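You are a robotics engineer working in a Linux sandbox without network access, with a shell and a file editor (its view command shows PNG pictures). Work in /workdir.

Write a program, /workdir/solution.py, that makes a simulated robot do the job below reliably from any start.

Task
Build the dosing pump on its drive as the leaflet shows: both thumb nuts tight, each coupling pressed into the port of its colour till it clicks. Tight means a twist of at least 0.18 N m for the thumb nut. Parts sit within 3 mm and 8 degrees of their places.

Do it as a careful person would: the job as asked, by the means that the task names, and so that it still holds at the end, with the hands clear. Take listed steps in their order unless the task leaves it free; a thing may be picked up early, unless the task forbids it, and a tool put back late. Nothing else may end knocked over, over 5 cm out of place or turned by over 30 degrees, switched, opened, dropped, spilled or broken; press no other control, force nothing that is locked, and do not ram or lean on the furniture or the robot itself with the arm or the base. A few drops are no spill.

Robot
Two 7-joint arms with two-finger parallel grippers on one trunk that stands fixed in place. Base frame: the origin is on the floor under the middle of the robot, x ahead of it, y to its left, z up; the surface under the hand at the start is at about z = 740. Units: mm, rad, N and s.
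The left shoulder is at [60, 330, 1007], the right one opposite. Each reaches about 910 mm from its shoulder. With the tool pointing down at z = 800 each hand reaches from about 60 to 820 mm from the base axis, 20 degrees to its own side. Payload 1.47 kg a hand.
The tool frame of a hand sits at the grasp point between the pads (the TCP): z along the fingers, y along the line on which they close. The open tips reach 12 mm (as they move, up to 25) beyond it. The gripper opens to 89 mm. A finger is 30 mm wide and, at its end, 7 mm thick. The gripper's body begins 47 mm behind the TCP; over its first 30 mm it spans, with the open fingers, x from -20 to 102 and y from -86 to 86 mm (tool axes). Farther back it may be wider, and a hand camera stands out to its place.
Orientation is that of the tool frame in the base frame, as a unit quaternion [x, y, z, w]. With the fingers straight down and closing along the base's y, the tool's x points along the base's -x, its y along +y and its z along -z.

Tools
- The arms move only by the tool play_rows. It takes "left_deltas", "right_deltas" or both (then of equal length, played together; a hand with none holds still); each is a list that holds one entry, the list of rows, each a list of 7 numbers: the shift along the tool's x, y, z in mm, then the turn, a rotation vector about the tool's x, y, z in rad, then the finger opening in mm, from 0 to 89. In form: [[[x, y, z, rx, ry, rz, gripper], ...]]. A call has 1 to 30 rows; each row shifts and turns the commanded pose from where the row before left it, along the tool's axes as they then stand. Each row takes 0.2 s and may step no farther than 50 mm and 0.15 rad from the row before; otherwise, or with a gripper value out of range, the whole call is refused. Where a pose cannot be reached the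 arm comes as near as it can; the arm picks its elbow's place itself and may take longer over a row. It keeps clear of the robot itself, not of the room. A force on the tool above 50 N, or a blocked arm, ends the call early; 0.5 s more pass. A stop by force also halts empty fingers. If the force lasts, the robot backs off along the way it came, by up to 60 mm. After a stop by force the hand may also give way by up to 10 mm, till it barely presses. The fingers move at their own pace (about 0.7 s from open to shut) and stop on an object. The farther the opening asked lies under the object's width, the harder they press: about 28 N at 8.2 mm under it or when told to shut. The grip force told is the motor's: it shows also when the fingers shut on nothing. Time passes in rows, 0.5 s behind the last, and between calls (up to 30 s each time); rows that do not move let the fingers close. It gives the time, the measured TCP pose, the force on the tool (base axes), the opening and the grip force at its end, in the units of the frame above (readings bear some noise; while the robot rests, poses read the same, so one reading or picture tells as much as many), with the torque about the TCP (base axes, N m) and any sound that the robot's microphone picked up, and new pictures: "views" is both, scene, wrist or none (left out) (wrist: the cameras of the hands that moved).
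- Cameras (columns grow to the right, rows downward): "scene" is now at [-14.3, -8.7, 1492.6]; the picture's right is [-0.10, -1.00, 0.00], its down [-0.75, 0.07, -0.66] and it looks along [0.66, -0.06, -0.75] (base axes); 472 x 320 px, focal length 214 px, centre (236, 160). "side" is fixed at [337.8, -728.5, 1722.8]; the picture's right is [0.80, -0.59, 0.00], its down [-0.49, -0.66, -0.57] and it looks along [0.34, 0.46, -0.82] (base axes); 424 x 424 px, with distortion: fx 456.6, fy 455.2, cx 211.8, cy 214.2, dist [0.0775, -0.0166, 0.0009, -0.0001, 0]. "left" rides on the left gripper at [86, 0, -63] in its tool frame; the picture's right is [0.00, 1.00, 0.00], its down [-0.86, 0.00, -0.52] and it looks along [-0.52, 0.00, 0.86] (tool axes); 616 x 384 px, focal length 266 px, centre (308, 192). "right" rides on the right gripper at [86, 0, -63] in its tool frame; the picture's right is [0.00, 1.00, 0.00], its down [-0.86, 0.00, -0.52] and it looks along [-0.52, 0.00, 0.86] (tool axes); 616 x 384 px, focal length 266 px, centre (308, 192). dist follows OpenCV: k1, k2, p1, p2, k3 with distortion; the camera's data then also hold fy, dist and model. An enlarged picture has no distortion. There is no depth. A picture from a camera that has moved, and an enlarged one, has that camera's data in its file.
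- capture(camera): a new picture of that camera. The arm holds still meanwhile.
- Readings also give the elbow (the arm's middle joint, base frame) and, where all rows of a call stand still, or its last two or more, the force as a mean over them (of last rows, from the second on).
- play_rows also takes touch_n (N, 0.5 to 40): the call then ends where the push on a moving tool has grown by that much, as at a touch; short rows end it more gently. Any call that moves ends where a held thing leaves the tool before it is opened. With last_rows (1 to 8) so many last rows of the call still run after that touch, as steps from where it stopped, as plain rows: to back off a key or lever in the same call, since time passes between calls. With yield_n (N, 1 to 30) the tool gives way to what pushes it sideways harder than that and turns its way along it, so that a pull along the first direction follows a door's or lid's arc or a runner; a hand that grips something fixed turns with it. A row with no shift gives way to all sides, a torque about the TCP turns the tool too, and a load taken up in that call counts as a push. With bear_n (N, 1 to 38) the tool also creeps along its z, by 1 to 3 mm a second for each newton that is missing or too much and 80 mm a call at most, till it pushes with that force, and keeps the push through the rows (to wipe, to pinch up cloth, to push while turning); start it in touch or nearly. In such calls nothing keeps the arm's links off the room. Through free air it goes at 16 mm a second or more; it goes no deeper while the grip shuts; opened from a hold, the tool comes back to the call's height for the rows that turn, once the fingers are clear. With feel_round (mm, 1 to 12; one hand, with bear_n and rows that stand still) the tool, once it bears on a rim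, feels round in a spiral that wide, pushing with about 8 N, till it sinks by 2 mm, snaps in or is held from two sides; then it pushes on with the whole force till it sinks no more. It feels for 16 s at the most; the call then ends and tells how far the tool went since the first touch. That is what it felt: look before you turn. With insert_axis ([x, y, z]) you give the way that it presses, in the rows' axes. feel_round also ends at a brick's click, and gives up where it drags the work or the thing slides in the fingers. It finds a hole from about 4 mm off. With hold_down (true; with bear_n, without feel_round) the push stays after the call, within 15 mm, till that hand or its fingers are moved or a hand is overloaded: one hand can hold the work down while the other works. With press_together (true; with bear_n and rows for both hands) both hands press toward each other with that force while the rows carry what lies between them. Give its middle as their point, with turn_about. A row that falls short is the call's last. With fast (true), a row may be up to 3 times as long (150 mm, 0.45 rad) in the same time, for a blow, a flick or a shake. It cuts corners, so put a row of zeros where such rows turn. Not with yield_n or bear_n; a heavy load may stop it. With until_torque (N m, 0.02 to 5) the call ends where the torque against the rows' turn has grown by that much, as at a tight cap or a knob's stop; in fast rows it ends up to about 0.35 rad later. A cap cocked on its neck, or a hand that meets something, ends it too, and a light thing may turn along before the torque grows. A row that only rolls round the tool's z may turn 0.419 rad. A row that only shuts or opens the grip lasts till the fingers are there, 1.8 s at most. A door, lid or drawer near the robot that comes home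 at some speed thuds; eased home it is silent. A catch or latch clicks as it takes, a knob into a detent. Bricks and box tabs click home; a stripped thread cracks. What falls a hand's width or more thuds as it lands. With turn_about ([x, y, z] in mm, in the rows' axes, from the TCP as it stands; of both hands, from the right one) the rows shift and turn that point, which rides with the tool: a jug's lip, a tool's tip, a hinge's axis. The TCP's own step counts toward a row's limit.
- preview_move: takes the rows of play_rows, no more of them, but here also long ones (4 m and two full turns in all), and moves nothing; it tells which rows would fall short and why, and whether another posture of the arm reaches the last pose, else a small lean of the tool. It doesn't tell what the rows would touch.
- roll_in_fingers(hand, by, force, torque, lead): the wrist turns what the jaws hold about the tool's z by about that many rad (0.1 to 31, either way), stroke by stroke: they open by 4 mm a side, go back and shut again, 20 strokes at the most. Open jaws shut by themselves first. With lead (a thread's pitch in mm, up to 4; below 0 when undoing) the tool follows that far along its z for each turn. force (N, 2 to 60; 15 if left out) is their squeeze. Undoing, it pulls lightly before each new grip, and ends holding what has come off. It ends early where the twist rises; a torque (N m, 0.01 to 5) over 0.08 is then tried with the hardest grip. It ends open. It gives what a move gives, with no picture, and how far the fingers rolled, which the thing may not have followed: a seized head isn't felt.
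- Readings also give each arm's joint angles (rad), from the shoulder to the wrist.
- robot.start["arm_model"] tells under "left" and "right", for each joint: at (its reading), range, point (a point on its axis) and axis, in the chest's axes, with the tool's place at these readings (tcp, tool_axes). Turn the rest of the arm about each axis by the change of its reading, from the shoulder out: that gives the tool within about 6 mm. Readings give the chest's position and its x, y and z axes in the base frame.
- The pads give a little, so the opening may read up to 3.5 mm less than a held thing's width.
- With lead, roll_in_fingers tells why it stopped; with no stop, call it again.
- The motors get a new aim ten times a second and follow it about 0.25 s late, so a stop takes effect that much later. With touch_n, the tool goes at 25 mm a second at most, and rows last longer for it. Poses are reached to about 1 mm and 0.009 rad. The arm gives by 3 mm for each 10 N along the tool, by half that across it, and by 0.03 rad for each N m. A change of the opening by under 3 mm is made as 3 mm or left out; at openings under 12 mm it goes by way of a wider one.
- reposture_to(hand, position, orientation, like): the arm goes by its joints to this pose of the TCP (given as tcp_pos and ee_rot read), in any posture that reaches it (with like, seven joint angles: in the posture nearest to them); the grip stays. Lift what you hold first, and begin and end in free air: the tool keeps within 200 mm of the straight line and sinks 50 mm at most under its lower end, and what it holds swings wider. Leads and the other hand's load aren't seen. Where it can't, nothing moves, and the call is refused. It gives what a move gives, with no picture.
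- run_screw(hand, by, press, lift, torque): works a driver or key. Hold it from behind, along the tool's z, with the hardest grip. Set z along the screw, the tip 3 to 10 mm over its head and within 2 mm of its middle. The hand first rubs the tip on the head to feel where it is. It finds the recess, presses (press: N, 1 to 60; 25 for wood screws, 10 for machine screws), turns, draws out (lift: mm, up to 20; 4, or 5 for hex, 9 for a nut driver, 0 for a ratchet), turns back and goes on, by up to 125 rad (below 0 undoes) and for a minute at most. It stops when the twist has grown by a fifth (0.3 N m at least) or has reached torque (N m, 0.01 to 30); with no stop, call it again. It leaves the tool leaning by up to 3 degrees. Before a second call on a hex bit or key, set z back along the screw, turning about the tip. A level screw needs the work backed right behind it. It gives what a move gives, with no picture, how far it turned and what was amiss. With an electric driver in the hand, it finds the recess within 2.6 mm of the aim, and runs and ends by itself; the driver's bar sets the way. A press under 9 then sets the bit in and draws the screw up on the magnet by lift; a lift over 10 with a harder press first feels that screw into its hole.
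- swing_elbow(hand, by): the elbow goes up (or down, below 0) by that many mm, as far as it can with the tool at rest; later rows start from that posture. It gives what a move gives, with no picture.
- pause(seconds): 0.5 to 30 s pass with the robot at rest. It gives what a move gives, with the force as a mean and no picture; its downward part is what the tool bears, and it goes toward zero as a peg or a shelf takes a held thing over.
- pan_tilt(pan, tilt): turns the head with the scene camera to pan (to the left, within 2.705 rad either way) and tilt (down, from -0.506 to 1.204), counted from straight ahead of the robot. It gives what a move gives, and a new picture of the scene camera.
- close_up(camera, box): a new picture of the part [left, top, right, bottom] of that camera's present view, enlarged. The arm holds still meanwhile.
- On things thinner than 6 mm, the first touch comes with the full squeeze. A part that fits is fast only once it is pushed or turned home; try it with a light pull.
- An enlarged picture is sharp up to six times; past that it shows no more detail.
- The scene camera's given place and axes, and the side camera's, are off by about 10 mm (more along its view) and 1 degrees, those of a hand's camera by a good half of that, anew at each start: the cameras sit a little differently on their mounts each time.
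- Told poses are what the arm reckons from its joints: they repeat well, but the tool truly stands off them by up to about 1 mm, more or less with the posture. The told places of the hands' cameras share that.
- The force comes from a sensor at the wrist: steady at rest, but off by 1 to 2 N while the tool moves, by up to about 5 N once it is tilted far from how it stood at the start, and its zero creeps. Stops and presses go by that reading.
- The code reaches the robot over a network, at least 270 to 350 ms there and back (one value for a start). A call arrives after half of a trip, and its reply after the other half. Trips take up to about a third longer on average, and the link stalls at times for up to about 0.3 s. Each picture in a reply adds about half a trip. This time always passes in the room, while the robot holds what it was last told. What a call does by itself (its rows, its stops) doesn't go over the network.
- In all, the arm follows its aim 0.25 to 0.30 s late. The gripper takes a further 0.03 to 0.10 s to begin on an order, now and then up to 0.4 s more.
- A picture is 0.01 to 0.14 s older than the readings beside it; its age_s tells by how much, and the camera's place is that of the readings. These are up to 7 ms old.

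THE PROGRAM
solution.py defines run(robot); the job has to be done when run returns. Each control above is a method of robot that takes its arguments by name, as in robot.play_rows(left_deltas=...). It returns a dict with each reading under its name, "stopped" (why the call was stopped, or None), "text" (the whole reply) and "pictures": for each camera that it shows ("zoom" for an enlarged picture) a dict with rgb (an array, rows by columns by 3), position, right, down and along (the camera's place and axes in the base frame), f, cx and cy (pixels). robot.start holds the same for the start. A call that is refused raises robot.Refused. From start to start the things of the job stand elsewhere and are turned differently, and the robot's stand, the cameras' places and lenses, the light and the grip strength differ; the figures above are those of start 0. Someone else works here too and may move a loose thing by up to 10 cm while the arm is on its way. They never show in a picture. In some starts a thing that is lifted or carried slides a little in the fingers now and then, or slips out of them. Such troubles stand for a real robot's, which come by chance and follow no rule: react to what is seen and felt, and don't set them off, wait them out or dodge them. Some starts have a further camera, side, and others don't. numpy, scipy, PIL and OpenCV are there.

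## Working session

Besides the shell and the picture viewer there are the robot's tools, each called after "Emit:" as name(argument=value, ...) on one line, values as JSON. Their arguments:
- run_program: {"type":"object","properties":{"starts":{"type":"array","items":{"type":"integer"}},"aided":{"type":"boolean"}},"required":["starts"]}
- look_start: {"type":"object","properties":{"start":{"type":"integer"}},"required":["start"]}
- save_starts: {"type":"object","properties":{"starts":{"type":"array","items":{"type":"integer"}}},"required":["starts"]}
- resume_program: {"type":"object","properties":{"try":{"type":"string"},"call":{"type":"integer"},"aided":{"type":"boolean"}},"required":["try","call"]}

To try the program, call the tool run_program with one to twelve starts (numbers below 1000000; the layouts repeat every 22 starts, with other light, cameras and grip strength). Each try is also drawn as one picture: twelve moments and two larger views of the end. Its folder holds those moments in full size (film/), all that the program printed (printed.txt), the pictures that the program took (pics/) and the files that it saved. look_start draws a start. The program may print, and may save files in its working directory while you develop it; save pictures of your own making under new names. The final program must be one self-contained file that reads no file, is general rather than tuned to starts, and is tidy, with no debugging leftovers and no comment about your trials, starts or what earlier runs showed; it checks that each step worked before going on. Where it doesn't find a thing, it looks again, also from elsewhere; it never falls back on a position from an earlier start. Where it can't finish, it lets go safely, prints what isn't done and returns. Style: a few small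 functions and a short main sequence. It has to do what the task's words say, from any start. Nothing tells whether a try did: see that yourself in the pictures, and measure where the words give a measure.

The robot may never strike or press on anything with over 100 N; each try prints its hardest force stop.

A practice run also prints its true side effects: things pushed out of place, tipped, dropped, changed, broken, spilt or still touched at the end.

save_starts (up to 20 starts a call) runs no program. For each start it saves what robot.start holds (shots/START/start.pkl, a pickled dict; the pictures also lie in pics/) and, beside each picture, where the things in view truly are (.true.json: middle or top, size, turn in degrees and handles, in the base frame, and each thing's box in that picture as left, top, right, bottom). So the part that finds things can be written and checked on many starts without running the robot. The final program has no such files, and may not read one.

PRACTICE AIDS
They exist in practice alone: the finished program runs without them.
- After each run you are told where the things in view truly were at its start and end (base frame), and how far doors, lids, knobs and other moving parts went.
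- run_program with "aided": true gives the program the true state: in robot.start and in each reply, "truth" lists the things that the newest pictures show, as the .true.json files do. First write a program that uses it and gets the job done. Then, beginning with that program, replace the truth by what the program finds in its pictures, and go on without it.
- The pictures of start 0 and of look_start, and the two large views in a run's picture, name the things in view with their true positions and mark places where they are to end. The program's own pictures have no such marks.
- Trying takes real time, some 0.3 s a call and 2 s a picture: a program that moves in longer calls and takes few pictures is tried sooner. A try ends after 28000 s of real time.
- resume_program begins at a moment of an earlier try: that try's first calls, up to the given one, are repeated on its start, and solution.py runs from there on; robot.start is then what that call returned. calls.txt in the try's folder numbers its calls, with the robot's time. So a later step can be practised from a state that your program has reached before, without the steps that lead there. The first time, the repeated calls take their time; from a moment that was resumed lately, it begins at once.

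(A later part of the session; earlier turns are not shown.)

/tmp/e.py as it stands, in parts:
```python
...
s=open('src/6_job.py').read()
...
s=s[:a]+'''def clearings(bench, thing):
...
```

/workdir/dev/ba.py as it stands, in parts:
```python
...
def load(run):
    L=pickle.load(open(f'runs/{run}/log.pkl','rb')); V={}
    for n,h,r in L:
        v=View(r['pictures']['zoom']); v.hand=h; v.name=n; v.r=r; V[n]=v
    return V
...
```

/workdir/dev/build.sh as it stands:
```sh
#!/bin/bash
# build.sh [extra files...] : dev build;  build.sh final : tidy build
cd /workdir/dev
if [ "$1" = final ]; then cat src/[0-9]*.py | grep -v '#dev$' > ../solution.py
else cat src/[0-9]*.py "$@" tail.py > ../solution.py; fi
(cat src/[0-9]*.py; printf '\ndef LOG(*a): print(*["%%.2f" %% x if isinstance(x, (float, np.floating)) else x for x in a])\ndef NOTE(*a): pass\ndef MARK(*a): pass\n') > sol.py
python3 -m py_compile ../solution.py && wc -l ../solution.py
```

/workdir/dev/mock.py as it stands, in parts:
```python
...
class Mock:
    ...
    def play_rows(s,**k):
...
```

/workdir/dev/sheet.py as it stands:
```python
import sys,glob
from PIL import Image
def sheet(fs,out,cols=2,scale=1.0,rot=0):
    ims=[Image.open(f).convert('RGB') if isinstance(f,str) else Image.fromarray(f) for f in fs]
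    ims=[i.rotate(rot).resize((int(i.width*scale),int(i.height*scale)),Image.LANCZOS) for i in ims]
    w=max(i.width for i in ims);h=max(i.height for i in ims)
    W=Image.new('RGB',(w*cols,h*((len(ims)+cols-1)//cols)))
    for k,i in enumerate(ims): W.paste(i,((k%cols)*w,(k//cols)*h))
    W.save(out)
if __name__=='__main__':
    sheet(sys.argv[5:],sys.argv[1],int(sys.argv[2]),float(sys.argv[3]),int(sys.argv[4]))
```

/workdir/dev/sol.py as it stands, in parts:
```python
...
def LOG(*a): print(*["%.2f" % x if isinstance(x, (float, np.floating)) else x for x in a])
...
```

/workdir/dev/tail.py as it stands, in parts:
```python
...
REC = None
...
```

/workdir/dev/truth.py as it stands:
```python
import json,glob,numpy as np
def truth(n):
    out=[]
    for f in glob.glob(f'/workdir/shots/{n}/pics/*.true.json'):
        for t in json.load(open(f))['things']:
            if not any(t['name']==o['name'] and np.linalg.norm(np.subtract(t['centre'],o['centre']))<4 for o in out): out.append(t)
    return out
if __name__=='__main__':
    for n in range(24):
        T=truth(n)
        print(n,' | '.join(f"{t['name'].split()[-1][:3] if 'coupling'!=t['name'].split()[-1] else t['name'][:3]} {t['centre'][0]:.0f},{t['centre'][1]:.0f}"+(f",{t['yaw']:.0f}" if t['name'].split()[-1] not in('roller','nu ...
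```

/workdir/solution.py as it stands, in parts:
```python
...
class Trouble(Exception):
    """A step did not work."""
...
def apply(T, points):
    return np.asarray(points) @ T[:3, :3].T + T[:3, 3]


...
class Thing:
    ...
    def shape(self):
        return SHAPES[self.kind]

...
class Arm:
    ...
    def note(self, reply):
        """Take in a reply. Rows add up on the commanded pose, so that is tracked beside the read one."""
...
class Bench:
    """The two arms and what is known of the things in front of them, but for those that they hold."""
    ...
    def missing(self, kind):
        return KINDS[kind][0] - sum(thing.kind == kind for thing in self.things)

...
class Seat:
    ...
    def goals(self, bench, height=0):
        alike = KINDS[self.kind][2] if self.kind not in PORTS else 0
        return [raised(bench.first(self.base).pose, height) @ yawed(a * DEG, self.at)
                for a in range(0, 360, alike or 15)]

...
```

View /workdir/runs/056_start60/film.png

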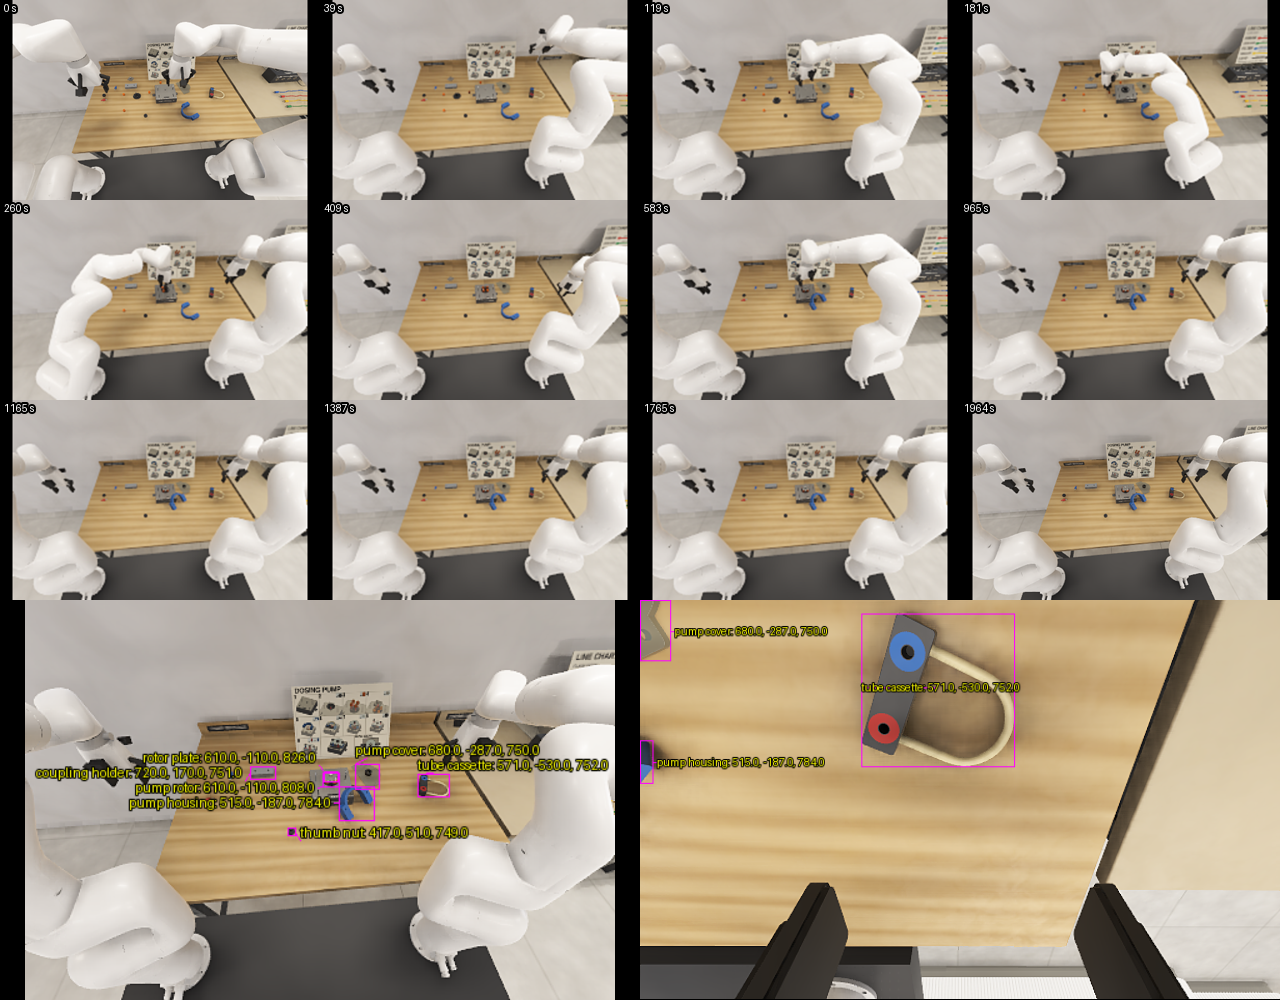

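```bash
cd /workdir; ls runs/056_start60/pics | grep png | sed -n 1,400p | tr '\n' ' ' | cut -c1-3500; echo; cat dev/show.py; cat dev/resume.py; cat dev/tail.py; ls dev dev/src
```

```text
000_left.png 000_right.png 000_scene.png 000_side.png 005_zoom.png 007_zoom.png 010_zoom.png 011_left.png 013_left.png 016_left.png 018_left.png 023_zoom.png 026_zoom.png 028_zoom.png 029_right.png 032_right.png 034_right.png 036_right.png 043_zoom.png 044_right.png 049_zoom.png 059_zoom.png 060_right.png 064_right.png 066_zoom.png 067_right.png 070_zoom.png 071_right.png 076_zoom.png 079_zoom.png 080_right.png 090_zoom.png 091_right.png 094_zoom.png 095_right.png 099_zoom.png 102_zoom.png 103_right.png 109_zoom.png 110_right.png 115_zoom.png 116_left.png 121_zoom.png 123_zoom.png 124_left.png 130_zoom.png 133_zoom.png 134_left.png 142_zoom.png 143_right.png 148_zoom.png 150_zoom.png 151_right.png 157_zoom.png 158_right.png 160_zoom.png 161_right.png 166_zoom.png 168_zoom.png 169_right.png 175_zoom.png 176_right.png 181_zoom.png 182_left.png 194_zoom.png 195_right.png 198_right.png 202_zoom.png 203_right.png 210_zoom.png 212_right.png 217_left.png 219_left.png 221_left.png 223_left.png 227_right.png 229_right.png 231_right.png 233_right.png 237_zoom.png 238_left.png 242_zoom.png 244_zoom.png 245_left.png 251_zoom.png 252_left.png 257_zoom.png 258_right.png 263_zoom.png 270_zoom.png 271_right.png 275_right.png 280_left.png 282_left.png 284_left.png 286_left.png 289_right.png 291_right.png 293_right.png 296_right.png 300_left.png 302_left.png 304_left.png 306_left.png 309_right.png 311_right.png 313_right.png 315_right.png 319_left.png 321_left.png 323_left.png 325_left.png 328_right.png 330_right.png 332_right.png 334_right.png 339_zoom.png 340_right.png 343_right.png 347_left.png 349_left.png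 351_left.png 353_left.png 356_right.png 359_right.png 361_right.png 363_right.png 367_left.png 369_left.png 371_left.png 373_left.png 376_right.png 378_right.png 380_right.png 382_right.png 386_left.png 388_left.png 390_left.png 392_left.png 395_right.png 397_right.png 399_right.png 401_right.png 406_zoom.png 407_right.png 410_right.png 414_left.png 416_left.png 418_left.png 420_left.png 423_right.png 425_right.png 427_right.png 429_right.png 433_left.png 435_left.png 437_left.png 439_left.png 442_right.png 444_right.png 446_right.png 448_right.png 452_left.png 454_left.png 456_left.png 458_left.png 461_right.png 463_right.png 465_right.png 467_right.png 472_zoom.png 473_right.png 476_right.png 480_left.png 482_left.png 484_left.png 486_left.png 489_right.png 491_right.png 493_right.png 495_right.png 499_left.png 501_left.png 503_left.png 505_left.png 508_right.png 510_right.png 512_right.png 514_right.png 517_left.png 519_left.png 522_left.png 524_left.png 527_right.png 529_right.png 531_right.png 533_right.png 537_zoom.png 538_right.png 541_right.png 546_left.png 548_left.png 550_left.png 552_left.png 555_right.png 557_right.png 559_right.png 561_right.png 564_left.png 566_left.png 568_left.png 570_left.png 574_right.png 576_right.png 578_right.png 580_right.png 583_left.png 585_left.png 587_left.png 589_left.png 592_right.png 594_right.png 596_right.png 598_right.png 603_zoom.png 604_right.png 607_right.png 611_left.png 613_left.png 615_left.png 617_left.png 620_right.png 622_right.png 624_right.png 626_right.png 630_left.png 632_left.png 634_left.png 636_left.png 639_right.png 641_right.png 643_right.png 645_right.png 648_left.png 650_left.png 652_left.png 654_left.png 657_right.png 659_right.png 661_right.png 663_right.png 668_zoom.png 669_right.png 672_right.png 676_left.png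 678_left.png 680_left.png 682_left.png 685_right.png 687_right.png 6

"""show.py run sel [cols] [scale]: overlays of noted views; sel = call numbers / tags, comma separated, or a-b"""
import sys; sys.path.insert(0,'/workdir/dev')
from off import *
from sol import *
def rundir(r):
    r=str(r)
    if '_' not in r: r=f'{int(r):03d}_*'
    else: a,b=r.split('_'); r=f'{int(a):03d}_start{b.replace("start","")}'
    return sorted(glob.glob(f'/workdir/runs/{r}'))[0].split('/')[-1]
def notes(run):
    run=rundir(run); L=load(run); N,M=pickle.load(open(f'/workdir/runs/{run}/notes.pkl','rb'))
    return L,N,M
def view_of(L,n):
    p=next(iter(unpack(L[n['call']][2])['pictures'].values()))
    w=shades(p['rgb'])[1]; v=View(p,n['pose'],n['tool'],50,n.get('wood',0 if w is None else w)); v.fingers=[Thing(*f) for f in n['fingers']]
    return v,[Thing(*t) for t in n['things'] if t[0]!='shaft']
def chosen(sel,n):
    for s in sel.split(','):
        if s==n['tag'] or s==str(n['call']): return True
        if '-' in s and int(s.split('-')[0])<=n['call']<=int(s.split('-')[1]): return True
if __name__=='__main__':
    L,N,M=notes(sys.argv[1]); ims=[]
    s=float(sys.argv[4]) if len(sys.argv)>4 else 1
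    for n in N:
        if chosen(sys.argv[2],n):
            v,things=view_of(L,n)
            im=overlay(v,[t for t in things if norm(t.middle-v.eye)<450 or n['tag']=='survey'],max(1,int(s)),gamma=0.75)
            cv2.putText(im,f"{n['call']} {n['tag']}",(5,20),0,.7,(255,0,255),2); ims.append(im)
    sheet(ims,'/tmp/s.png',int(sys.argv[3]) if len(sys.argv)>3 else 3,min(s,1)); print(len(ims))
"""resume.py run step -> builds solution.py that goes on after that step; prints try and call"""
import sys,base64,subprocess
from show import *
N,M=pickle.load(open(f'/workdir/runs/{rundir(sys.argv[1])}/notes.pkl','rb')); m=next(m for m in M if m['step']==int(sys.argv[2].split(':')[0])); m['step']=int(sys.argv[2].split(':')[-1])
open('/tmp/res.py','w').write('\nRESUME = %r\n'%base64.b64encode(pickle.dumps(m)))
subprocess.run(['/workdir/dev/build.sh','/tmp/res.py',*sys.argv[3:]]); print(rundir(sys.argv[1]),m['call'])


# ---------------------------------------------------------------- dev recorder
import pickle as _pickle, time as _time, traceback as _tb
np.set_printoptions(precision=2, suppress=True, linewidth=170)
class _Rec:
    def __init__(s, robot):
        s._r, s.Refused, s.start, s.log, s.notes, s.marks = robot, robot.Refused, robot.start, [], [], []
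        s.log.append(('start', {}, s.pack(robot.start)))
    @staticmethod
    def pack(r):
        r = dict(r)
        if 'pictures' in r:
            r['pictures'] = {k: {**p, 'rgb': cv2.imencode('.png', p['rgb'])[1]} for k, p in r['pictures'].items()}
        return r
    def __getattr__(s, name):
        def call(**kw):
            try:
                r = getattr(s._r, name)(**kw)
            except s.Refused as e:
                s.log.append((name, kw, str(e))); raise
            s.log.append((name, kw, s.pack(r)))
            for p in r.get('pictures', {}).values(): _IDS[id(p['rgb'])] = len(s.log) - 1
            s.last = r
            return r
        return call
_run, _IDS, _LINES = run, {}, []
REC = None
def LOG(*a):
    _LINES.append(' '.join(['[%d]' % (len(REC.log) - 1)] + ['%.2f' % x if isinstance(x, (float, np.floating)) else str(x) for x in a]))
def NOTE(tag, view, things):
    REC.notes.append(dict(tag=tag, wood=view.wood, call=_IDS.get(id(view.rgb)), pose=view.pose, tool=view.tool, fingers=[(f.kind, f.pose) for f in view.fingers], things=[(t.kind, t.pose.copy(), t.on) for t in things]))
def MARK(bench, step):
    REC.marks.append(dict(call=len(REC.log) - 1, step=step, things=[(t.kind, t.pose.copy(), t.on) for t in bench.things], arms=[{k: v for k, v in vars(a).items() if k not in ('robot', 'load', 'lens')} | {'lens': {k: v for k, v in a.lens.items() if k != 'rgb'}} for a in bench.arms], busy=[a.name for a in bench.busy]))
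def run(robot):
    global REC
    REC = _Rec(robot); t = _time.process_time()
    try:
        _run(REC)
    except Exception:
        LOG(_tb.format_exc()); print(_tb.format_exc()[-300:])
    finally:
        _pickle.dump(REC.log, open('log.pkl', 'wb'))
        _pickle.dump((REC.notes, REC.marks), open('notes.pkl', 'wb'))
        open('dev.txt', 'w').write('\n'.join(_LINES) + '\n')
        print('calls', len(REC.log), 'cpu %.0f' % (_time.process_time() - t))
SKIP = 0
if 'RESUME' in globals():
    import base64 as _b
    _M = _pickle.loads(_b.b64decode(RESUME)); SKIP = _M['step'] + 1
    def _init(s, robot):
        s.arms = []
        for d in _M['arms']:
            a = Arm.__new__(Arm); vars(a).update(d); a.robot = robot; a.load = None; a.failed = []; a.calibrated = True; a.wood = d.get("wood", 0)
            a.lens = {**d['lens'], 'rgb': np.zeros((384, 616, 3), np.uint8)}; s.arms.append(a)
        s.things = [Thing(*t) for t in _M['things']]; s.busy = {a for a in s.arms if a.name in _M['busy']}
    Bench.__init__ = _init
    _survey = Bench.survey
    def _once(s, *w):
        Bench.survey = _survey
    Bench.survey = _once
dev:
ba.py
ba2.py
base.py
bias.py
brief.py
build.sh
calls.py
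carries.py
d.sh
drive0.pkl
ed.py
feels.py
finger.pkl
grid.py
kin.py
m_drive.py
m_finger.py
m_nut.py
m_nut2.py
m_parts.py
m_parts2.py
mk_surveys.py
mock.py
multi.py
nuts.py
off.py
resume.py
see.py
sheet.py
show.py
slips.py
sol.py
src
t_calib.py
t_drive.py
t_find.py
t_inspect.py
t_inspect2.py
t_load.py
t_lying.py
t_nutpose.py
t_nutpose2.py
t_plan.py
tail.py
tr.py
truth.py
worlds0.pkl
worlds1.pkl
x_one.py
x_survey.py
x_tip.py

dev/src:
1_geometry.py
2_vision.py
3_arm.py
4_find.py
5_plan.py
6_job.py
```

```bash
cd /workdir && python3 - <<'E'
import cv2,numpy as np
d='runs/056_start60/pics/'
n=['263_zoom','271_right','275_right','286_left','289_right','296_right']
im=[cv2.resize(cv2.imread(d+x+'.png'),(616,384)) for x in n]
cv2.imwrite('/tmp/s.png',np.vstack([np.hstack(im[:3]),np.hstack(im[3:])]))
E
cat dev/slips.py; OMP_NUM_THREADS=1 python3 dev/slips.py 40 | cut -c1-220; cat dev/x_tip.py; cat dev/off.py
```

```text
import sys,re; sys.path.insert(0,'/workdir/dev')
from show import *
for f in sorted(glob.glob('/workdir/runs/0*/dev.txt')):
    run=f.split('/')[-2]; T=open(f).read().split('\n')
    if run<'%03d'%int(sys.argv[1]): continue
    for i,l in enumerate(T):
        m=re.match(r'\[(\d+)\] TROUBLE the (.*) slipped',l)
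        if not m: continue
        c,k=int(m[1]),m[2]; pat=r'\] '+k+r' \[(.*?)\] (left|right)'
        b=[re.search(pat,x) for x in T[:i]]; b=[x for x in b if x][-1]
        a=[re.search(pat,x) for x in T[i:]]; a=[np.array(x[1].split(),float).round().astype(int).tolist() for x in a if x]
        try: r=load(run)[c][2]; at=r[b[2]+'_tcp_pos']
        except Exception: at=None
        print(run,c,k,'from',np.array(b[1].split(),float).round(),'tcp',at,'later picks',a[:5])
040_start25 20 roller from [554.  56. 749.] tcp [490.4, 61.2, 806.2] later picks [[543, 47, 746]]
051_start28 192 cover from [ 676. -170.  748.] tcp [665.0, -137.1, 853.0] later picks [[669, -147, 748]]
051_start29 97 roller from [564. 377. 748.] tcp [517.5, -31.0, 847.7] later picks [[747, -19, 747], [352, -102, 749], [586, -46, 802]]
051_start30 156 housing from [ 496. -344.  751.] tcp [482.0, -366.0, 825.0] later picks [[440, -341, 753]]
051_start31 155 housing from [ 601. -302.  753.] tcp [516.1, -239.0, 844.9] later picks [[549, -270, 753]]
052_start39 236 nut from [576. 113. 749.] tcp [609.0, -42.9, 885.9] later picks [[607, 217, 748], [533, -38, 749]]
053_start39 95 roller from [772. 248. 746.] tcp [601.6, 34.2, 804.8] later picks [[598, 99, 748], [500, -55, 748]]
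054_start46 40 rotor from [575.  45. 753.] tcp [571.5, 45.9, 805.4] later picks [[576, 45, 752]]
054_start47 305 outlet coupling from [816. 353. 748.] tcp [714.7, 314.0, 806.9] later picks [[678, 338, 748]]
054_start48 329 outlet coupling from [624. 349. 749.] tcp [519.3, -47.6, 813.6] later picks [[514, -59, 749]]
054_start49 76 roller from [639. 155. 748.] tcp [527.4, -59.2, 838.1] later picks [[487, -5, 748], [758, 267, 746], [574, 235, 747]]

_leaflet, _build, _first = leaflet, build, [True]
def leaflet():
    return _leaflet()[:SKIP + (4 if SKIP < 5 else 2)]
def tip(bench, thing, tilt, dy):
    maps = relief(bench.others(thing), TABLE, MARGINS)
    rest = pose(turn=(0, tilt * DEG, 0)) @ pose(-thing.shape.middle)
    rest = raised(rest, 1 - apply(rest, thing.shape.points)[:, 2].min())
    y = bench.first('drive').pose[1, 3]
    stops = [yawed(a * DEG, (440, y + dy, TABLE + h)) @ rest for a in range(0, 360, 30) for h in (0, 6, 15, 30)]
    plan, = plans(bench.arms, thing, [thing.pose], stops, np.tile((0, 6, 15, 30), 12), maps)
    LOG('TIP', plan.cost)
    if plan.arm and approach(bench, thing, plan, False):
        take(bench, thing, plan)
        bench.travel(plan.arm, plan.goal @ inv(plan.arm.held))
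        let_go(plan.arm)
        return True
def build(bench, seat):
    if _first.pop() if _first else False:
        for k, thing in enumerate(bench.loose(seat.kind)):
            tip(bench, thing, 65 if seat.kind == 'roller' else (55, 85)[k], (-90, 150, 30, 260)[k])
        bench.survey(seat.kind)
        if seat.kind == 'nut':
            t = min(bench.loose('nut'), key=lambda t: t.pose[2, 2])
            any(tip(bench, t, 160, 150) for _ in range(5))
            bench.survey(seat.kind)
    _build(bench, seat)
import sys,pickle,glob,cv2,numpy as np
sys.path.insert(0,'/workdir/dev')
from sheet import sheet
from truth import truth
np.set_printoptions(precision=2,suppress=True,linewidth=170)
def unpack(r):
    if isinstance(r,str): return r
    r=dict(r)
    if 'pictures' in r: r['pictures']={k:{**p,'rgb':cv2.imdecode(p['rgb'],1)} for k,p in r['pictures'].items()}
    return r
def load(run): return pickle.load(open(f'/workdir/runs/{run}/log.pkl','rb'))
class End(BaseException): pass
class Replay:
    """Feeds the recorded replies back, in order of each call's name."""
    class Refused(Exception): pass
    def __init__(s,run,upto=10**9):
        s.log=load(run); s.start=unpack(s.log[0][2]); s.i=0; s.upto=upto
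    def __getattr__(s,name):
        def call(**kw):
            s.i+=1
            if s.i>=len(s.log) or s.i>s.upto: raise End('end of log')
            n,k,r=s.log[s.i]
            if n!=name: raise End(f'call {s.i}: {name} but log has {n}')
            if isinstance(r,str): raise s.Refused(r)
            s.last=unpack(r); return s.last
        return call
def overlay(view,things,s=2,others=(),gamma=1,col=(0,255,0)):
    from sol import apply
    im=cv2.resize((255*(view.rgb/255.)**gamma).astype(np.uint8),None,fx=s,fy=s,interpolation=cv2.INTER_CUBIC)
    for t in things:
        i=view.visible(t,[o for o in list(things)+list(others) if o is not t])
        for u in view.pixels(apply(t.pose,t.shape.points[i])):
            x,y=np.round((u+.5)*s-.5).astype(int); im[y:y+1+(s>1),x:x+1+(s>1)]=col
    return im
```

View /tmp/s.png

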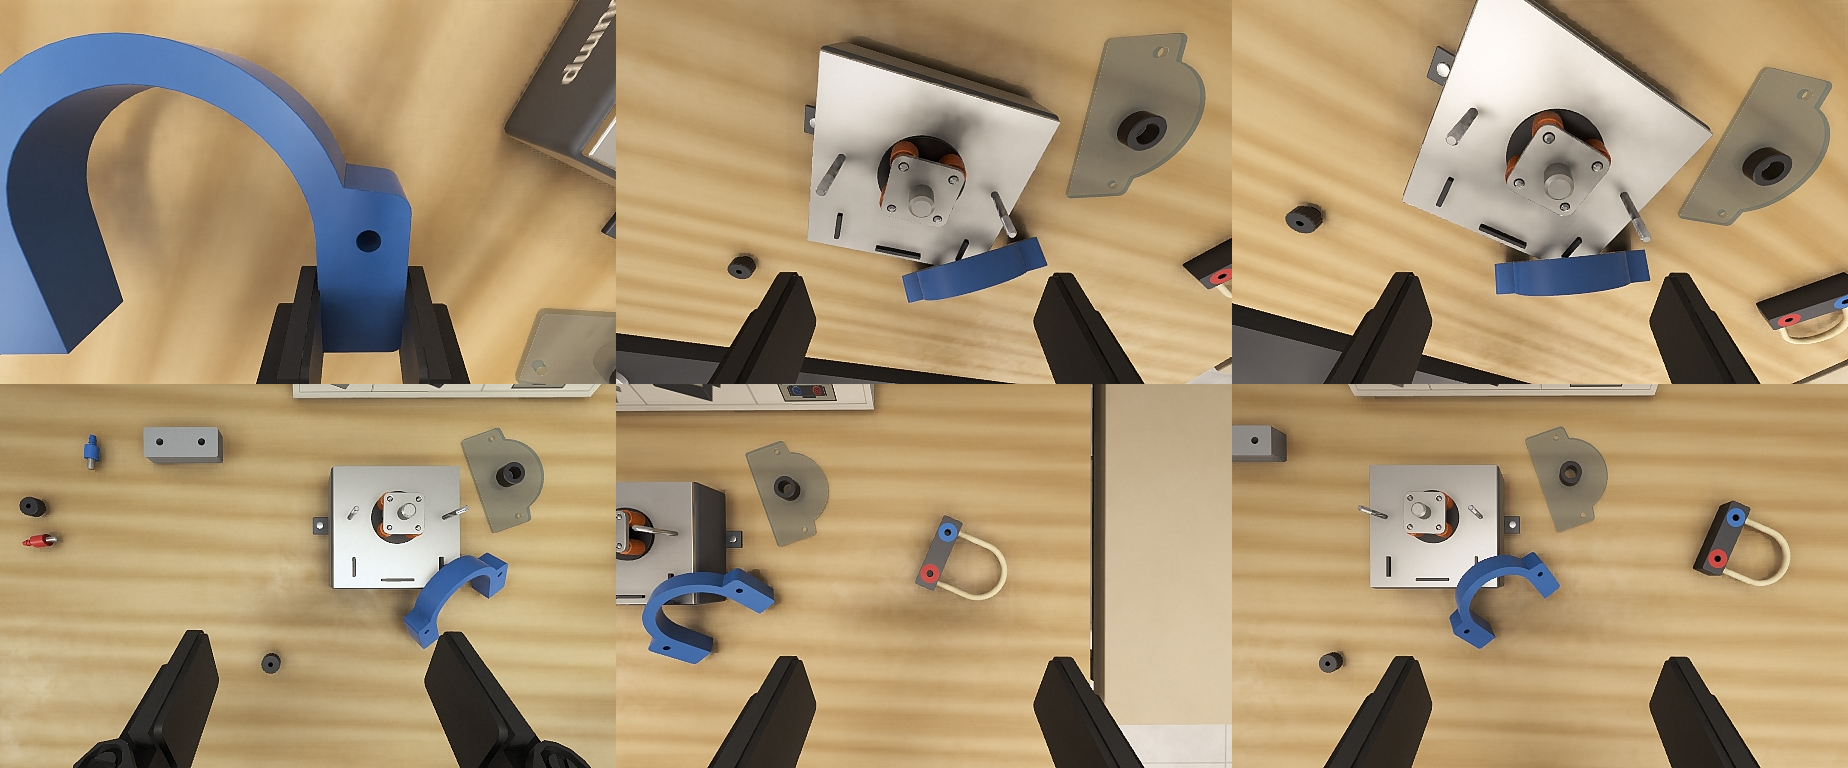

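```bash
cd /workdir && cp solution.py dev/final_v1.py && cp -r dev/src dev/src_v1 && grep -n '#dev' dev/src/*.py | cut -c1-230; cat dev/brief.py; cat dev/tr.py; cat dev/d.sh
cat > dev/x_drop.py <<'E'

import os as _os
_align, _leaflet, _survey0 = align, leaflet, Bench.survey
TRIES = 12
class _Quit(Exception): pass
_S = {}
def leaflet():
    seed = int(abs(sum(REC.start['left_joint angles']) * 1e3 + REC.start['pictures']['left']['rgb'].sum() if 'left' in REC.start.get('pictures', {}) else _time.time())) % 100000
    _S['rng'] = np.random.default_rng(seed + SALT)
    kinds = DROP[seed % len(DROP)]
    _S['left'] = dict(kinds)
    LOG('HARNESS', kinds, _os.getcwd())
    L = _leaflet()
    return L[:max(i for i, s in enumerate(L) if s.kind in kinds) + 1]
def align(bench, arm, seat, turn):
    if _S['left'].get(seat.kind, 0) > 0:
        _S['left'][seat.kind] -= 1
        route = bench.route(arm, seat.goals(bench, seat.entry + 8)[turn] @ inv(arm.held))
        mids = np.array([apply(T @ arm.held, arm.load.shape.middle) for T in route])
        d = norm((mids - mids[-1])[:, :2], axis=1)
        want = _S['rng'].uniform(*RANGE[seat.kind])
        k = max(0, int(np.argmax(d <= want)) - 1)
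        rows = arm.rows(route[:k + 5])
        for r in rows[arm.name + '_deltas'][0][k:]: r[6] = arm.width + 14
        R = rows[arm.name + '_deltas'][0]
        arm.opening, kind, arm.load = arm.width + 14, arm.load.kind, None
        for part in ([R[:-25], R[-25:]] if len(R) > 30 else [R]):
            arm.note(arm.robot.play_rows(**{arm.name + '_deltas': [part]}))
        LOG('DROP', kind, want, mids[k])
        raise Trouble('dropped %d' % want)
    _align(bench, arm, seat, turn)
def _sv(s, *w):
    _survey0(s, *w)
    if len(w) == 1 and s.missing(w[0]):
        raise _Quit('LOST ' + w[0])
Bench.survey = _sv
RANGE = {'rotor': (0, 110), 'plate': (0, 100), 'housing': (0, 150), 'cassette': (0, 150), 'cover': (0, 150)}
E
cat > /tmp/cfg.py <<'E'
SALT = 0
DROP = [{'housing': 4}, {'cassette': 4}, {'cover': 4}]
E
dev/build.sh x_drop.py /tmp/cfg.py
```

```text
dev/src/3_arm.py:117:            LOG('refused swing')  #dev
dev/src/3_arm.py:167:        LOG('calibrated', self.name, found)  #dev
dev/src/4_find.py:138:    LOG('  find', kind, [(round(float(s), 2), t.middle.round().tolist(), round(t.pose[2, 2])) for s, t in sorted(rated, key=lambda r: -r[0])][:7])  #dev
dev/src/4_find.py:152:    LOG('  seen', score, seen.middle, seen.middle - thing.middle)  #dev
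dev/src/4_find.py:155:    for v in views: NOTE('hover', v, [seen] + others)  #dev
dev/src/6_job.py:122:            for v in views: NOTE('survey', v, self.things)  #dev
dev/src/6_job.py:187:    NOTE('lifted', views[0], others + [load])  #dev
dev/src/6_job.py:188:    LOG('  load', found, (inv(frame) @ motion @ frame)[:3, 3], turn_of(inv(frame) @ motion @ frame) / DEG, np.array([t[0] for t in tries]))  #dev
dev/src/6_job.py:211:    LOG('  grip', arm.width, plan.width, arm.force)  #dev
dev/src/6_job.py:227:    LOG('  lower', depth, 'left', arm.at[2, 3] - goal[2, 3], arm.force, bool(arm.stopped))  #dev
dev/src/6_job.py:238:        LOG('  BRUSHED', arm.at[:3, 3] - clear[:3, 3], arm.force)  #dev
dev/src/6_job.py:256:    LOG('nudge', thing.kind, thing.middle, _, shift)  #dev
dev/src/6_job.py:282:        LOG(seat.kind, thing.middle, plan.arm.name, 'cost', plan.cost, 'width', plan.width, 'lean', norm(lean_of(thing.pose @ plan.grip)) / DEG, 'direct' if direct else 'relay')  #dev
dev/src/6_job.py:333:        LOG('  seat', kind, _, apply(motion, about) - about, turn_of(motion) / DEG)  #dev
dev/src/6_job.py:339:    for v in views: NOTE('seat', v, others)  #dev
dev/src/6_job.py:358:        LOG('  change', change[:3, 3], turn_of(change) / DEG)  #dev
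dev/src/6_job.py:363:    LOG('  miss', over(2.5)[:3, 3] - arm.at[:3, 3], bool(arm.stopped))  #dev
dev/src/6_job.py:377:            LOG('  pushed', height(), arm.force)  #dev
dev/src/6_job.py:380:    LOG('  seated', height(), np.array(arm.joints))  #dev
dev/src/6_job.py:385:            LOG('  feel', height(), arm.force, [l for l in arm.text.split('\n') if not l.startswith(('left_', 'right_', 'chest', 'head'))])  #dev
dev/src/6_job.py:390:            LOG('  NOT ON', height())  #dev
dev/src/6_job.py:403:    LOG('  inspect', 'edges', found, 'colours', shows(views[1], part, bench.things), 'height', seat.height(bench, part))  #dev
dev/src/6_job.py:404:    for v in views: NOTE('after', v, bench.things + [part])  #dev
dev/src/6_job.py:423:    LOG('  felt', height, bool(met))  #dev
dev/src/6_job.py:455:    LOG('  rotor off', turn / DEG)  #dev
dev/src/6_job.py:490:        LOG('  roll', arm.at[:3, 3], arm.force, [l for l in arm.text.split('\n') if not l.startswith(('left_', 'right_', 'chest', 'head'))])  #dev
dev/src/6_job.py:508:        LOG('  press', height, arm.at[:3, 3], arm.force, [l for l in arm.text.split('\n') if not l.startswith(('left_', 'right_', 'chest', 'head'))])  #dev
dev/src/6_job.py:512:    LOG('  eased', arm.at[:3, 3], arm.force)  #dev
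dev/src/6_job.py:523:        NOTE('trouble', arm.look(), bench.things)  #dev
dev/src/6_job.py:544:        NOTE('fallen', view, bench.things)  #dev
dev/src/6_job.py:563:            LOG('TROUBLE', trouble)  #dev
dev/src/6_job.py:581:    del steps[:SKIP]  #dev
dev/src/6_job.py:588:            MARK(bench, 13 - len(steps))  #dev
"""brief.py RUN: troubles, odd stops and weak values of each start of a run"""
import sys,glob,re,pickle
for d in sorted(glob.glob(f'/workdir/runs/{int(sys.argv[1]):03d}_start*')):
    T=open(d+'/dev.txt').read().split('\n'); out=[]; feels=0
    for l in T:
        if 'TROUBLE' in l or 'BRUSHED' in l or 'pinched' in l or 'nudge' in l or 'refused' in l or 'Error' in l: out.append(l[:90])
        m=re.search(r'\] (\S+( coupling)?) \[.* (left|right) cost (\S+) width (\S+) lean (\S+) (\S+)',l)
        if m:
            kind=m[1]
            if float(m[4])>12: out.append(l[:100])
        m=re.search(r'inspect edges (\S+) colours (\S+) height (\S+)',l)
        if m and float(m[1])*float(m[2])<.22: out.append(l[:70])
        m=re.search(r' load (\S+)',l)
        if m and float(m[1])<.3: out.append(l[:22]+kind)
        m=re.search(r'rotor off (\S+)',l)
        if m and abs(float(m[1]))>2.5: out.append(l)
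        m=re.search(r'press (\S+) .*\[.* (\S+)\] .*snap',l)
        if m: out.append(f'snap {m[1]}@{m[2]}')
        if ' feel ' in l: out.append('f:'+kind[:3])
    print(d.split('/')[-1],' | '.join(' '.join(o.split()) for o in out))
"""tr.py run name a b: truth of a thing by call"""
import sys; sys.path.insert(0,'/workdir/dev')
from show import *
L=load(rundir(sys.argv[1])); last=None
for c in range(int(sys.argv[3]),min(len(L),int(sys.argv[4])+1)):
    r=L[c][2]
    if isinstance(r,dict) and r.get('truth'):
        s=[([int(v) for v in x['centre']],x['tilt'],int(x['yaw'])) for x in r['truth'] if sys.argv[2] in x['name']]
        if s!=last: print(c,r.get('t'),s)
        last=s
#!/bin/bash
# d.sh RUNDIR from to : condensed dev.txt
awk -v a=${2:-0} -v b=${3:-99999} '{n=substr($1,2)+0} n>=a&&n<=b' /workdir/runs/$1*/dev.txt | grep -v 'seat \|find holder\|miss \|inspect edges 0.[01]\|change' | sed 's/\(load [^]]*\][^]]*\]\).*/\1/; s/  */ /g; s/\.0,/,/g; s/\.0\]/]/g; s/\(seated [^ ]*\).*/\1/; s/\(\.[0-9]\)[0-9]\([] ]\)/\1\2/g' | cut -c1-${W:-110}
1596 ../solution.py
```

Emit:
run_program(starts=[100], aided=true)

```text
start 100: the program ran to its end; ended at 585 s after 220 calls; force stops 0; side effects: none; picture: runs/057_start100/film.png
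truly, at the start (base frame, mm): pump rotor middle [389.0, 97.0, 753.0], turned -24.0 degrees; pump roller middle [437.0, -169.0, 748.0], turned 54.0 degrees; pump roller middle [619.0, -27.0, 748.0], turned 91.0 degrees; pump roller middle [448.0, -212.0, 748.0], turned 162.0 degrees; rotor plate middle [717.0, -191.0, 750.0], turned -84.0 degrees; pump housing middle [444.0, -390.0, 753.0], turned 49.0 degrees; tube cassette middle [651.0, -643.0, 752.0], turned -135.0 degrees; pump cover middle [721.0, -429.0, 750.0], turned -85.0 degrees; thumb nut middle [725.0, 194.0, 749.0], turned 34.0 degrees; thumb nut middle [751.0, -86.0, 749.0], turned 43.0 degrees; inlet coupling middle [690.0, 265.0, 748.0], turned 148.0 degrees; outlet coupling middle [618.0, 124.0, 748.0], turned 147.0 degrees
truly, at the end (base frame, mm): pump rotor middle [610.0, -210.0, 808.0], turned 1.0 degrees; pump roller middle [595.0, -226.0, 807.0], turned 85.0 degrees; pump roller middle [626.0, -193.0, 807.0], turned 92.0 degrees; pump roller middle [594.0, -194.0, 807.0], turned 149.0 degrees; pump roller middle [627.0, -226.0, 807.0], turned 119.0 degrees; rotor plate middle [610.0, -210.0, 826.0], turned -88.0 degrees; pump housing middle [615.0, -209.0, 808.0], turned -90.0 degrees; tube cassette middle [617.0, -306.0, 782.0], turned -121.0 degrees; pump cover middle [721.0, -429.0, 750.0], turned -85.0 degrees; thumb nut middle [725.0, 194.0, 749.0], turned 34.0 degrees; thumb nut middle [751.0, -86.0, 749.0], turned 43.0 degrees; inlet coupling middle [690.0, 265.0, 748.0], turned 148.0 degrees; outlet coupling middle [618.0, 124.0, 748.0], turned 147.0 degrees
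cassette, try 1: dropped 88
^^^
  File "solution.py", line 1456, in build
    recover(bench, seat)
    ~~~~~~~^^^^^^^^^^^^^
  File "solution.py", line 1448, in recover
    bench.survey(seat.kind)
    ~~~~~~~~~~~~^^^^^^^^^^^
  File "solution.py", line 1531, in _sv
    raise _Quit('LOST ' + w[0])
<run_path>._Quit: LOST cassette

calls 221 cpu 238
```

```bash
cd /workdir && sed -i "s/LOG(_tb.format_exc()); print(_tb.format_exc()\[-300:\])/LOG(_tb.format_exc()); print(_tb.format_exc()[-(30 if 'LOST' in _tb.format_exc() else 300):])/" dev/tail.py && cat > /tmp/cfg.py <<'E'
SALT = 0
DROP = [{'housing': 4}, {'cassette': 4}, {'cover': 4}, {'rotor': 3, 'plate': 3}, {'cover': 4}]
E
dev/build.sh x_drop.py /tmp/cfg.py; grep -E 'HARN|DROP' runs/057*/dev.txt
```

```text
1596 ../solution.py
[0] HARNESS {'cassette': 4} /workdir/runs/057_start100
[153] DROP cassette 88.90 [ 609.83 -313.73  854.71]
```

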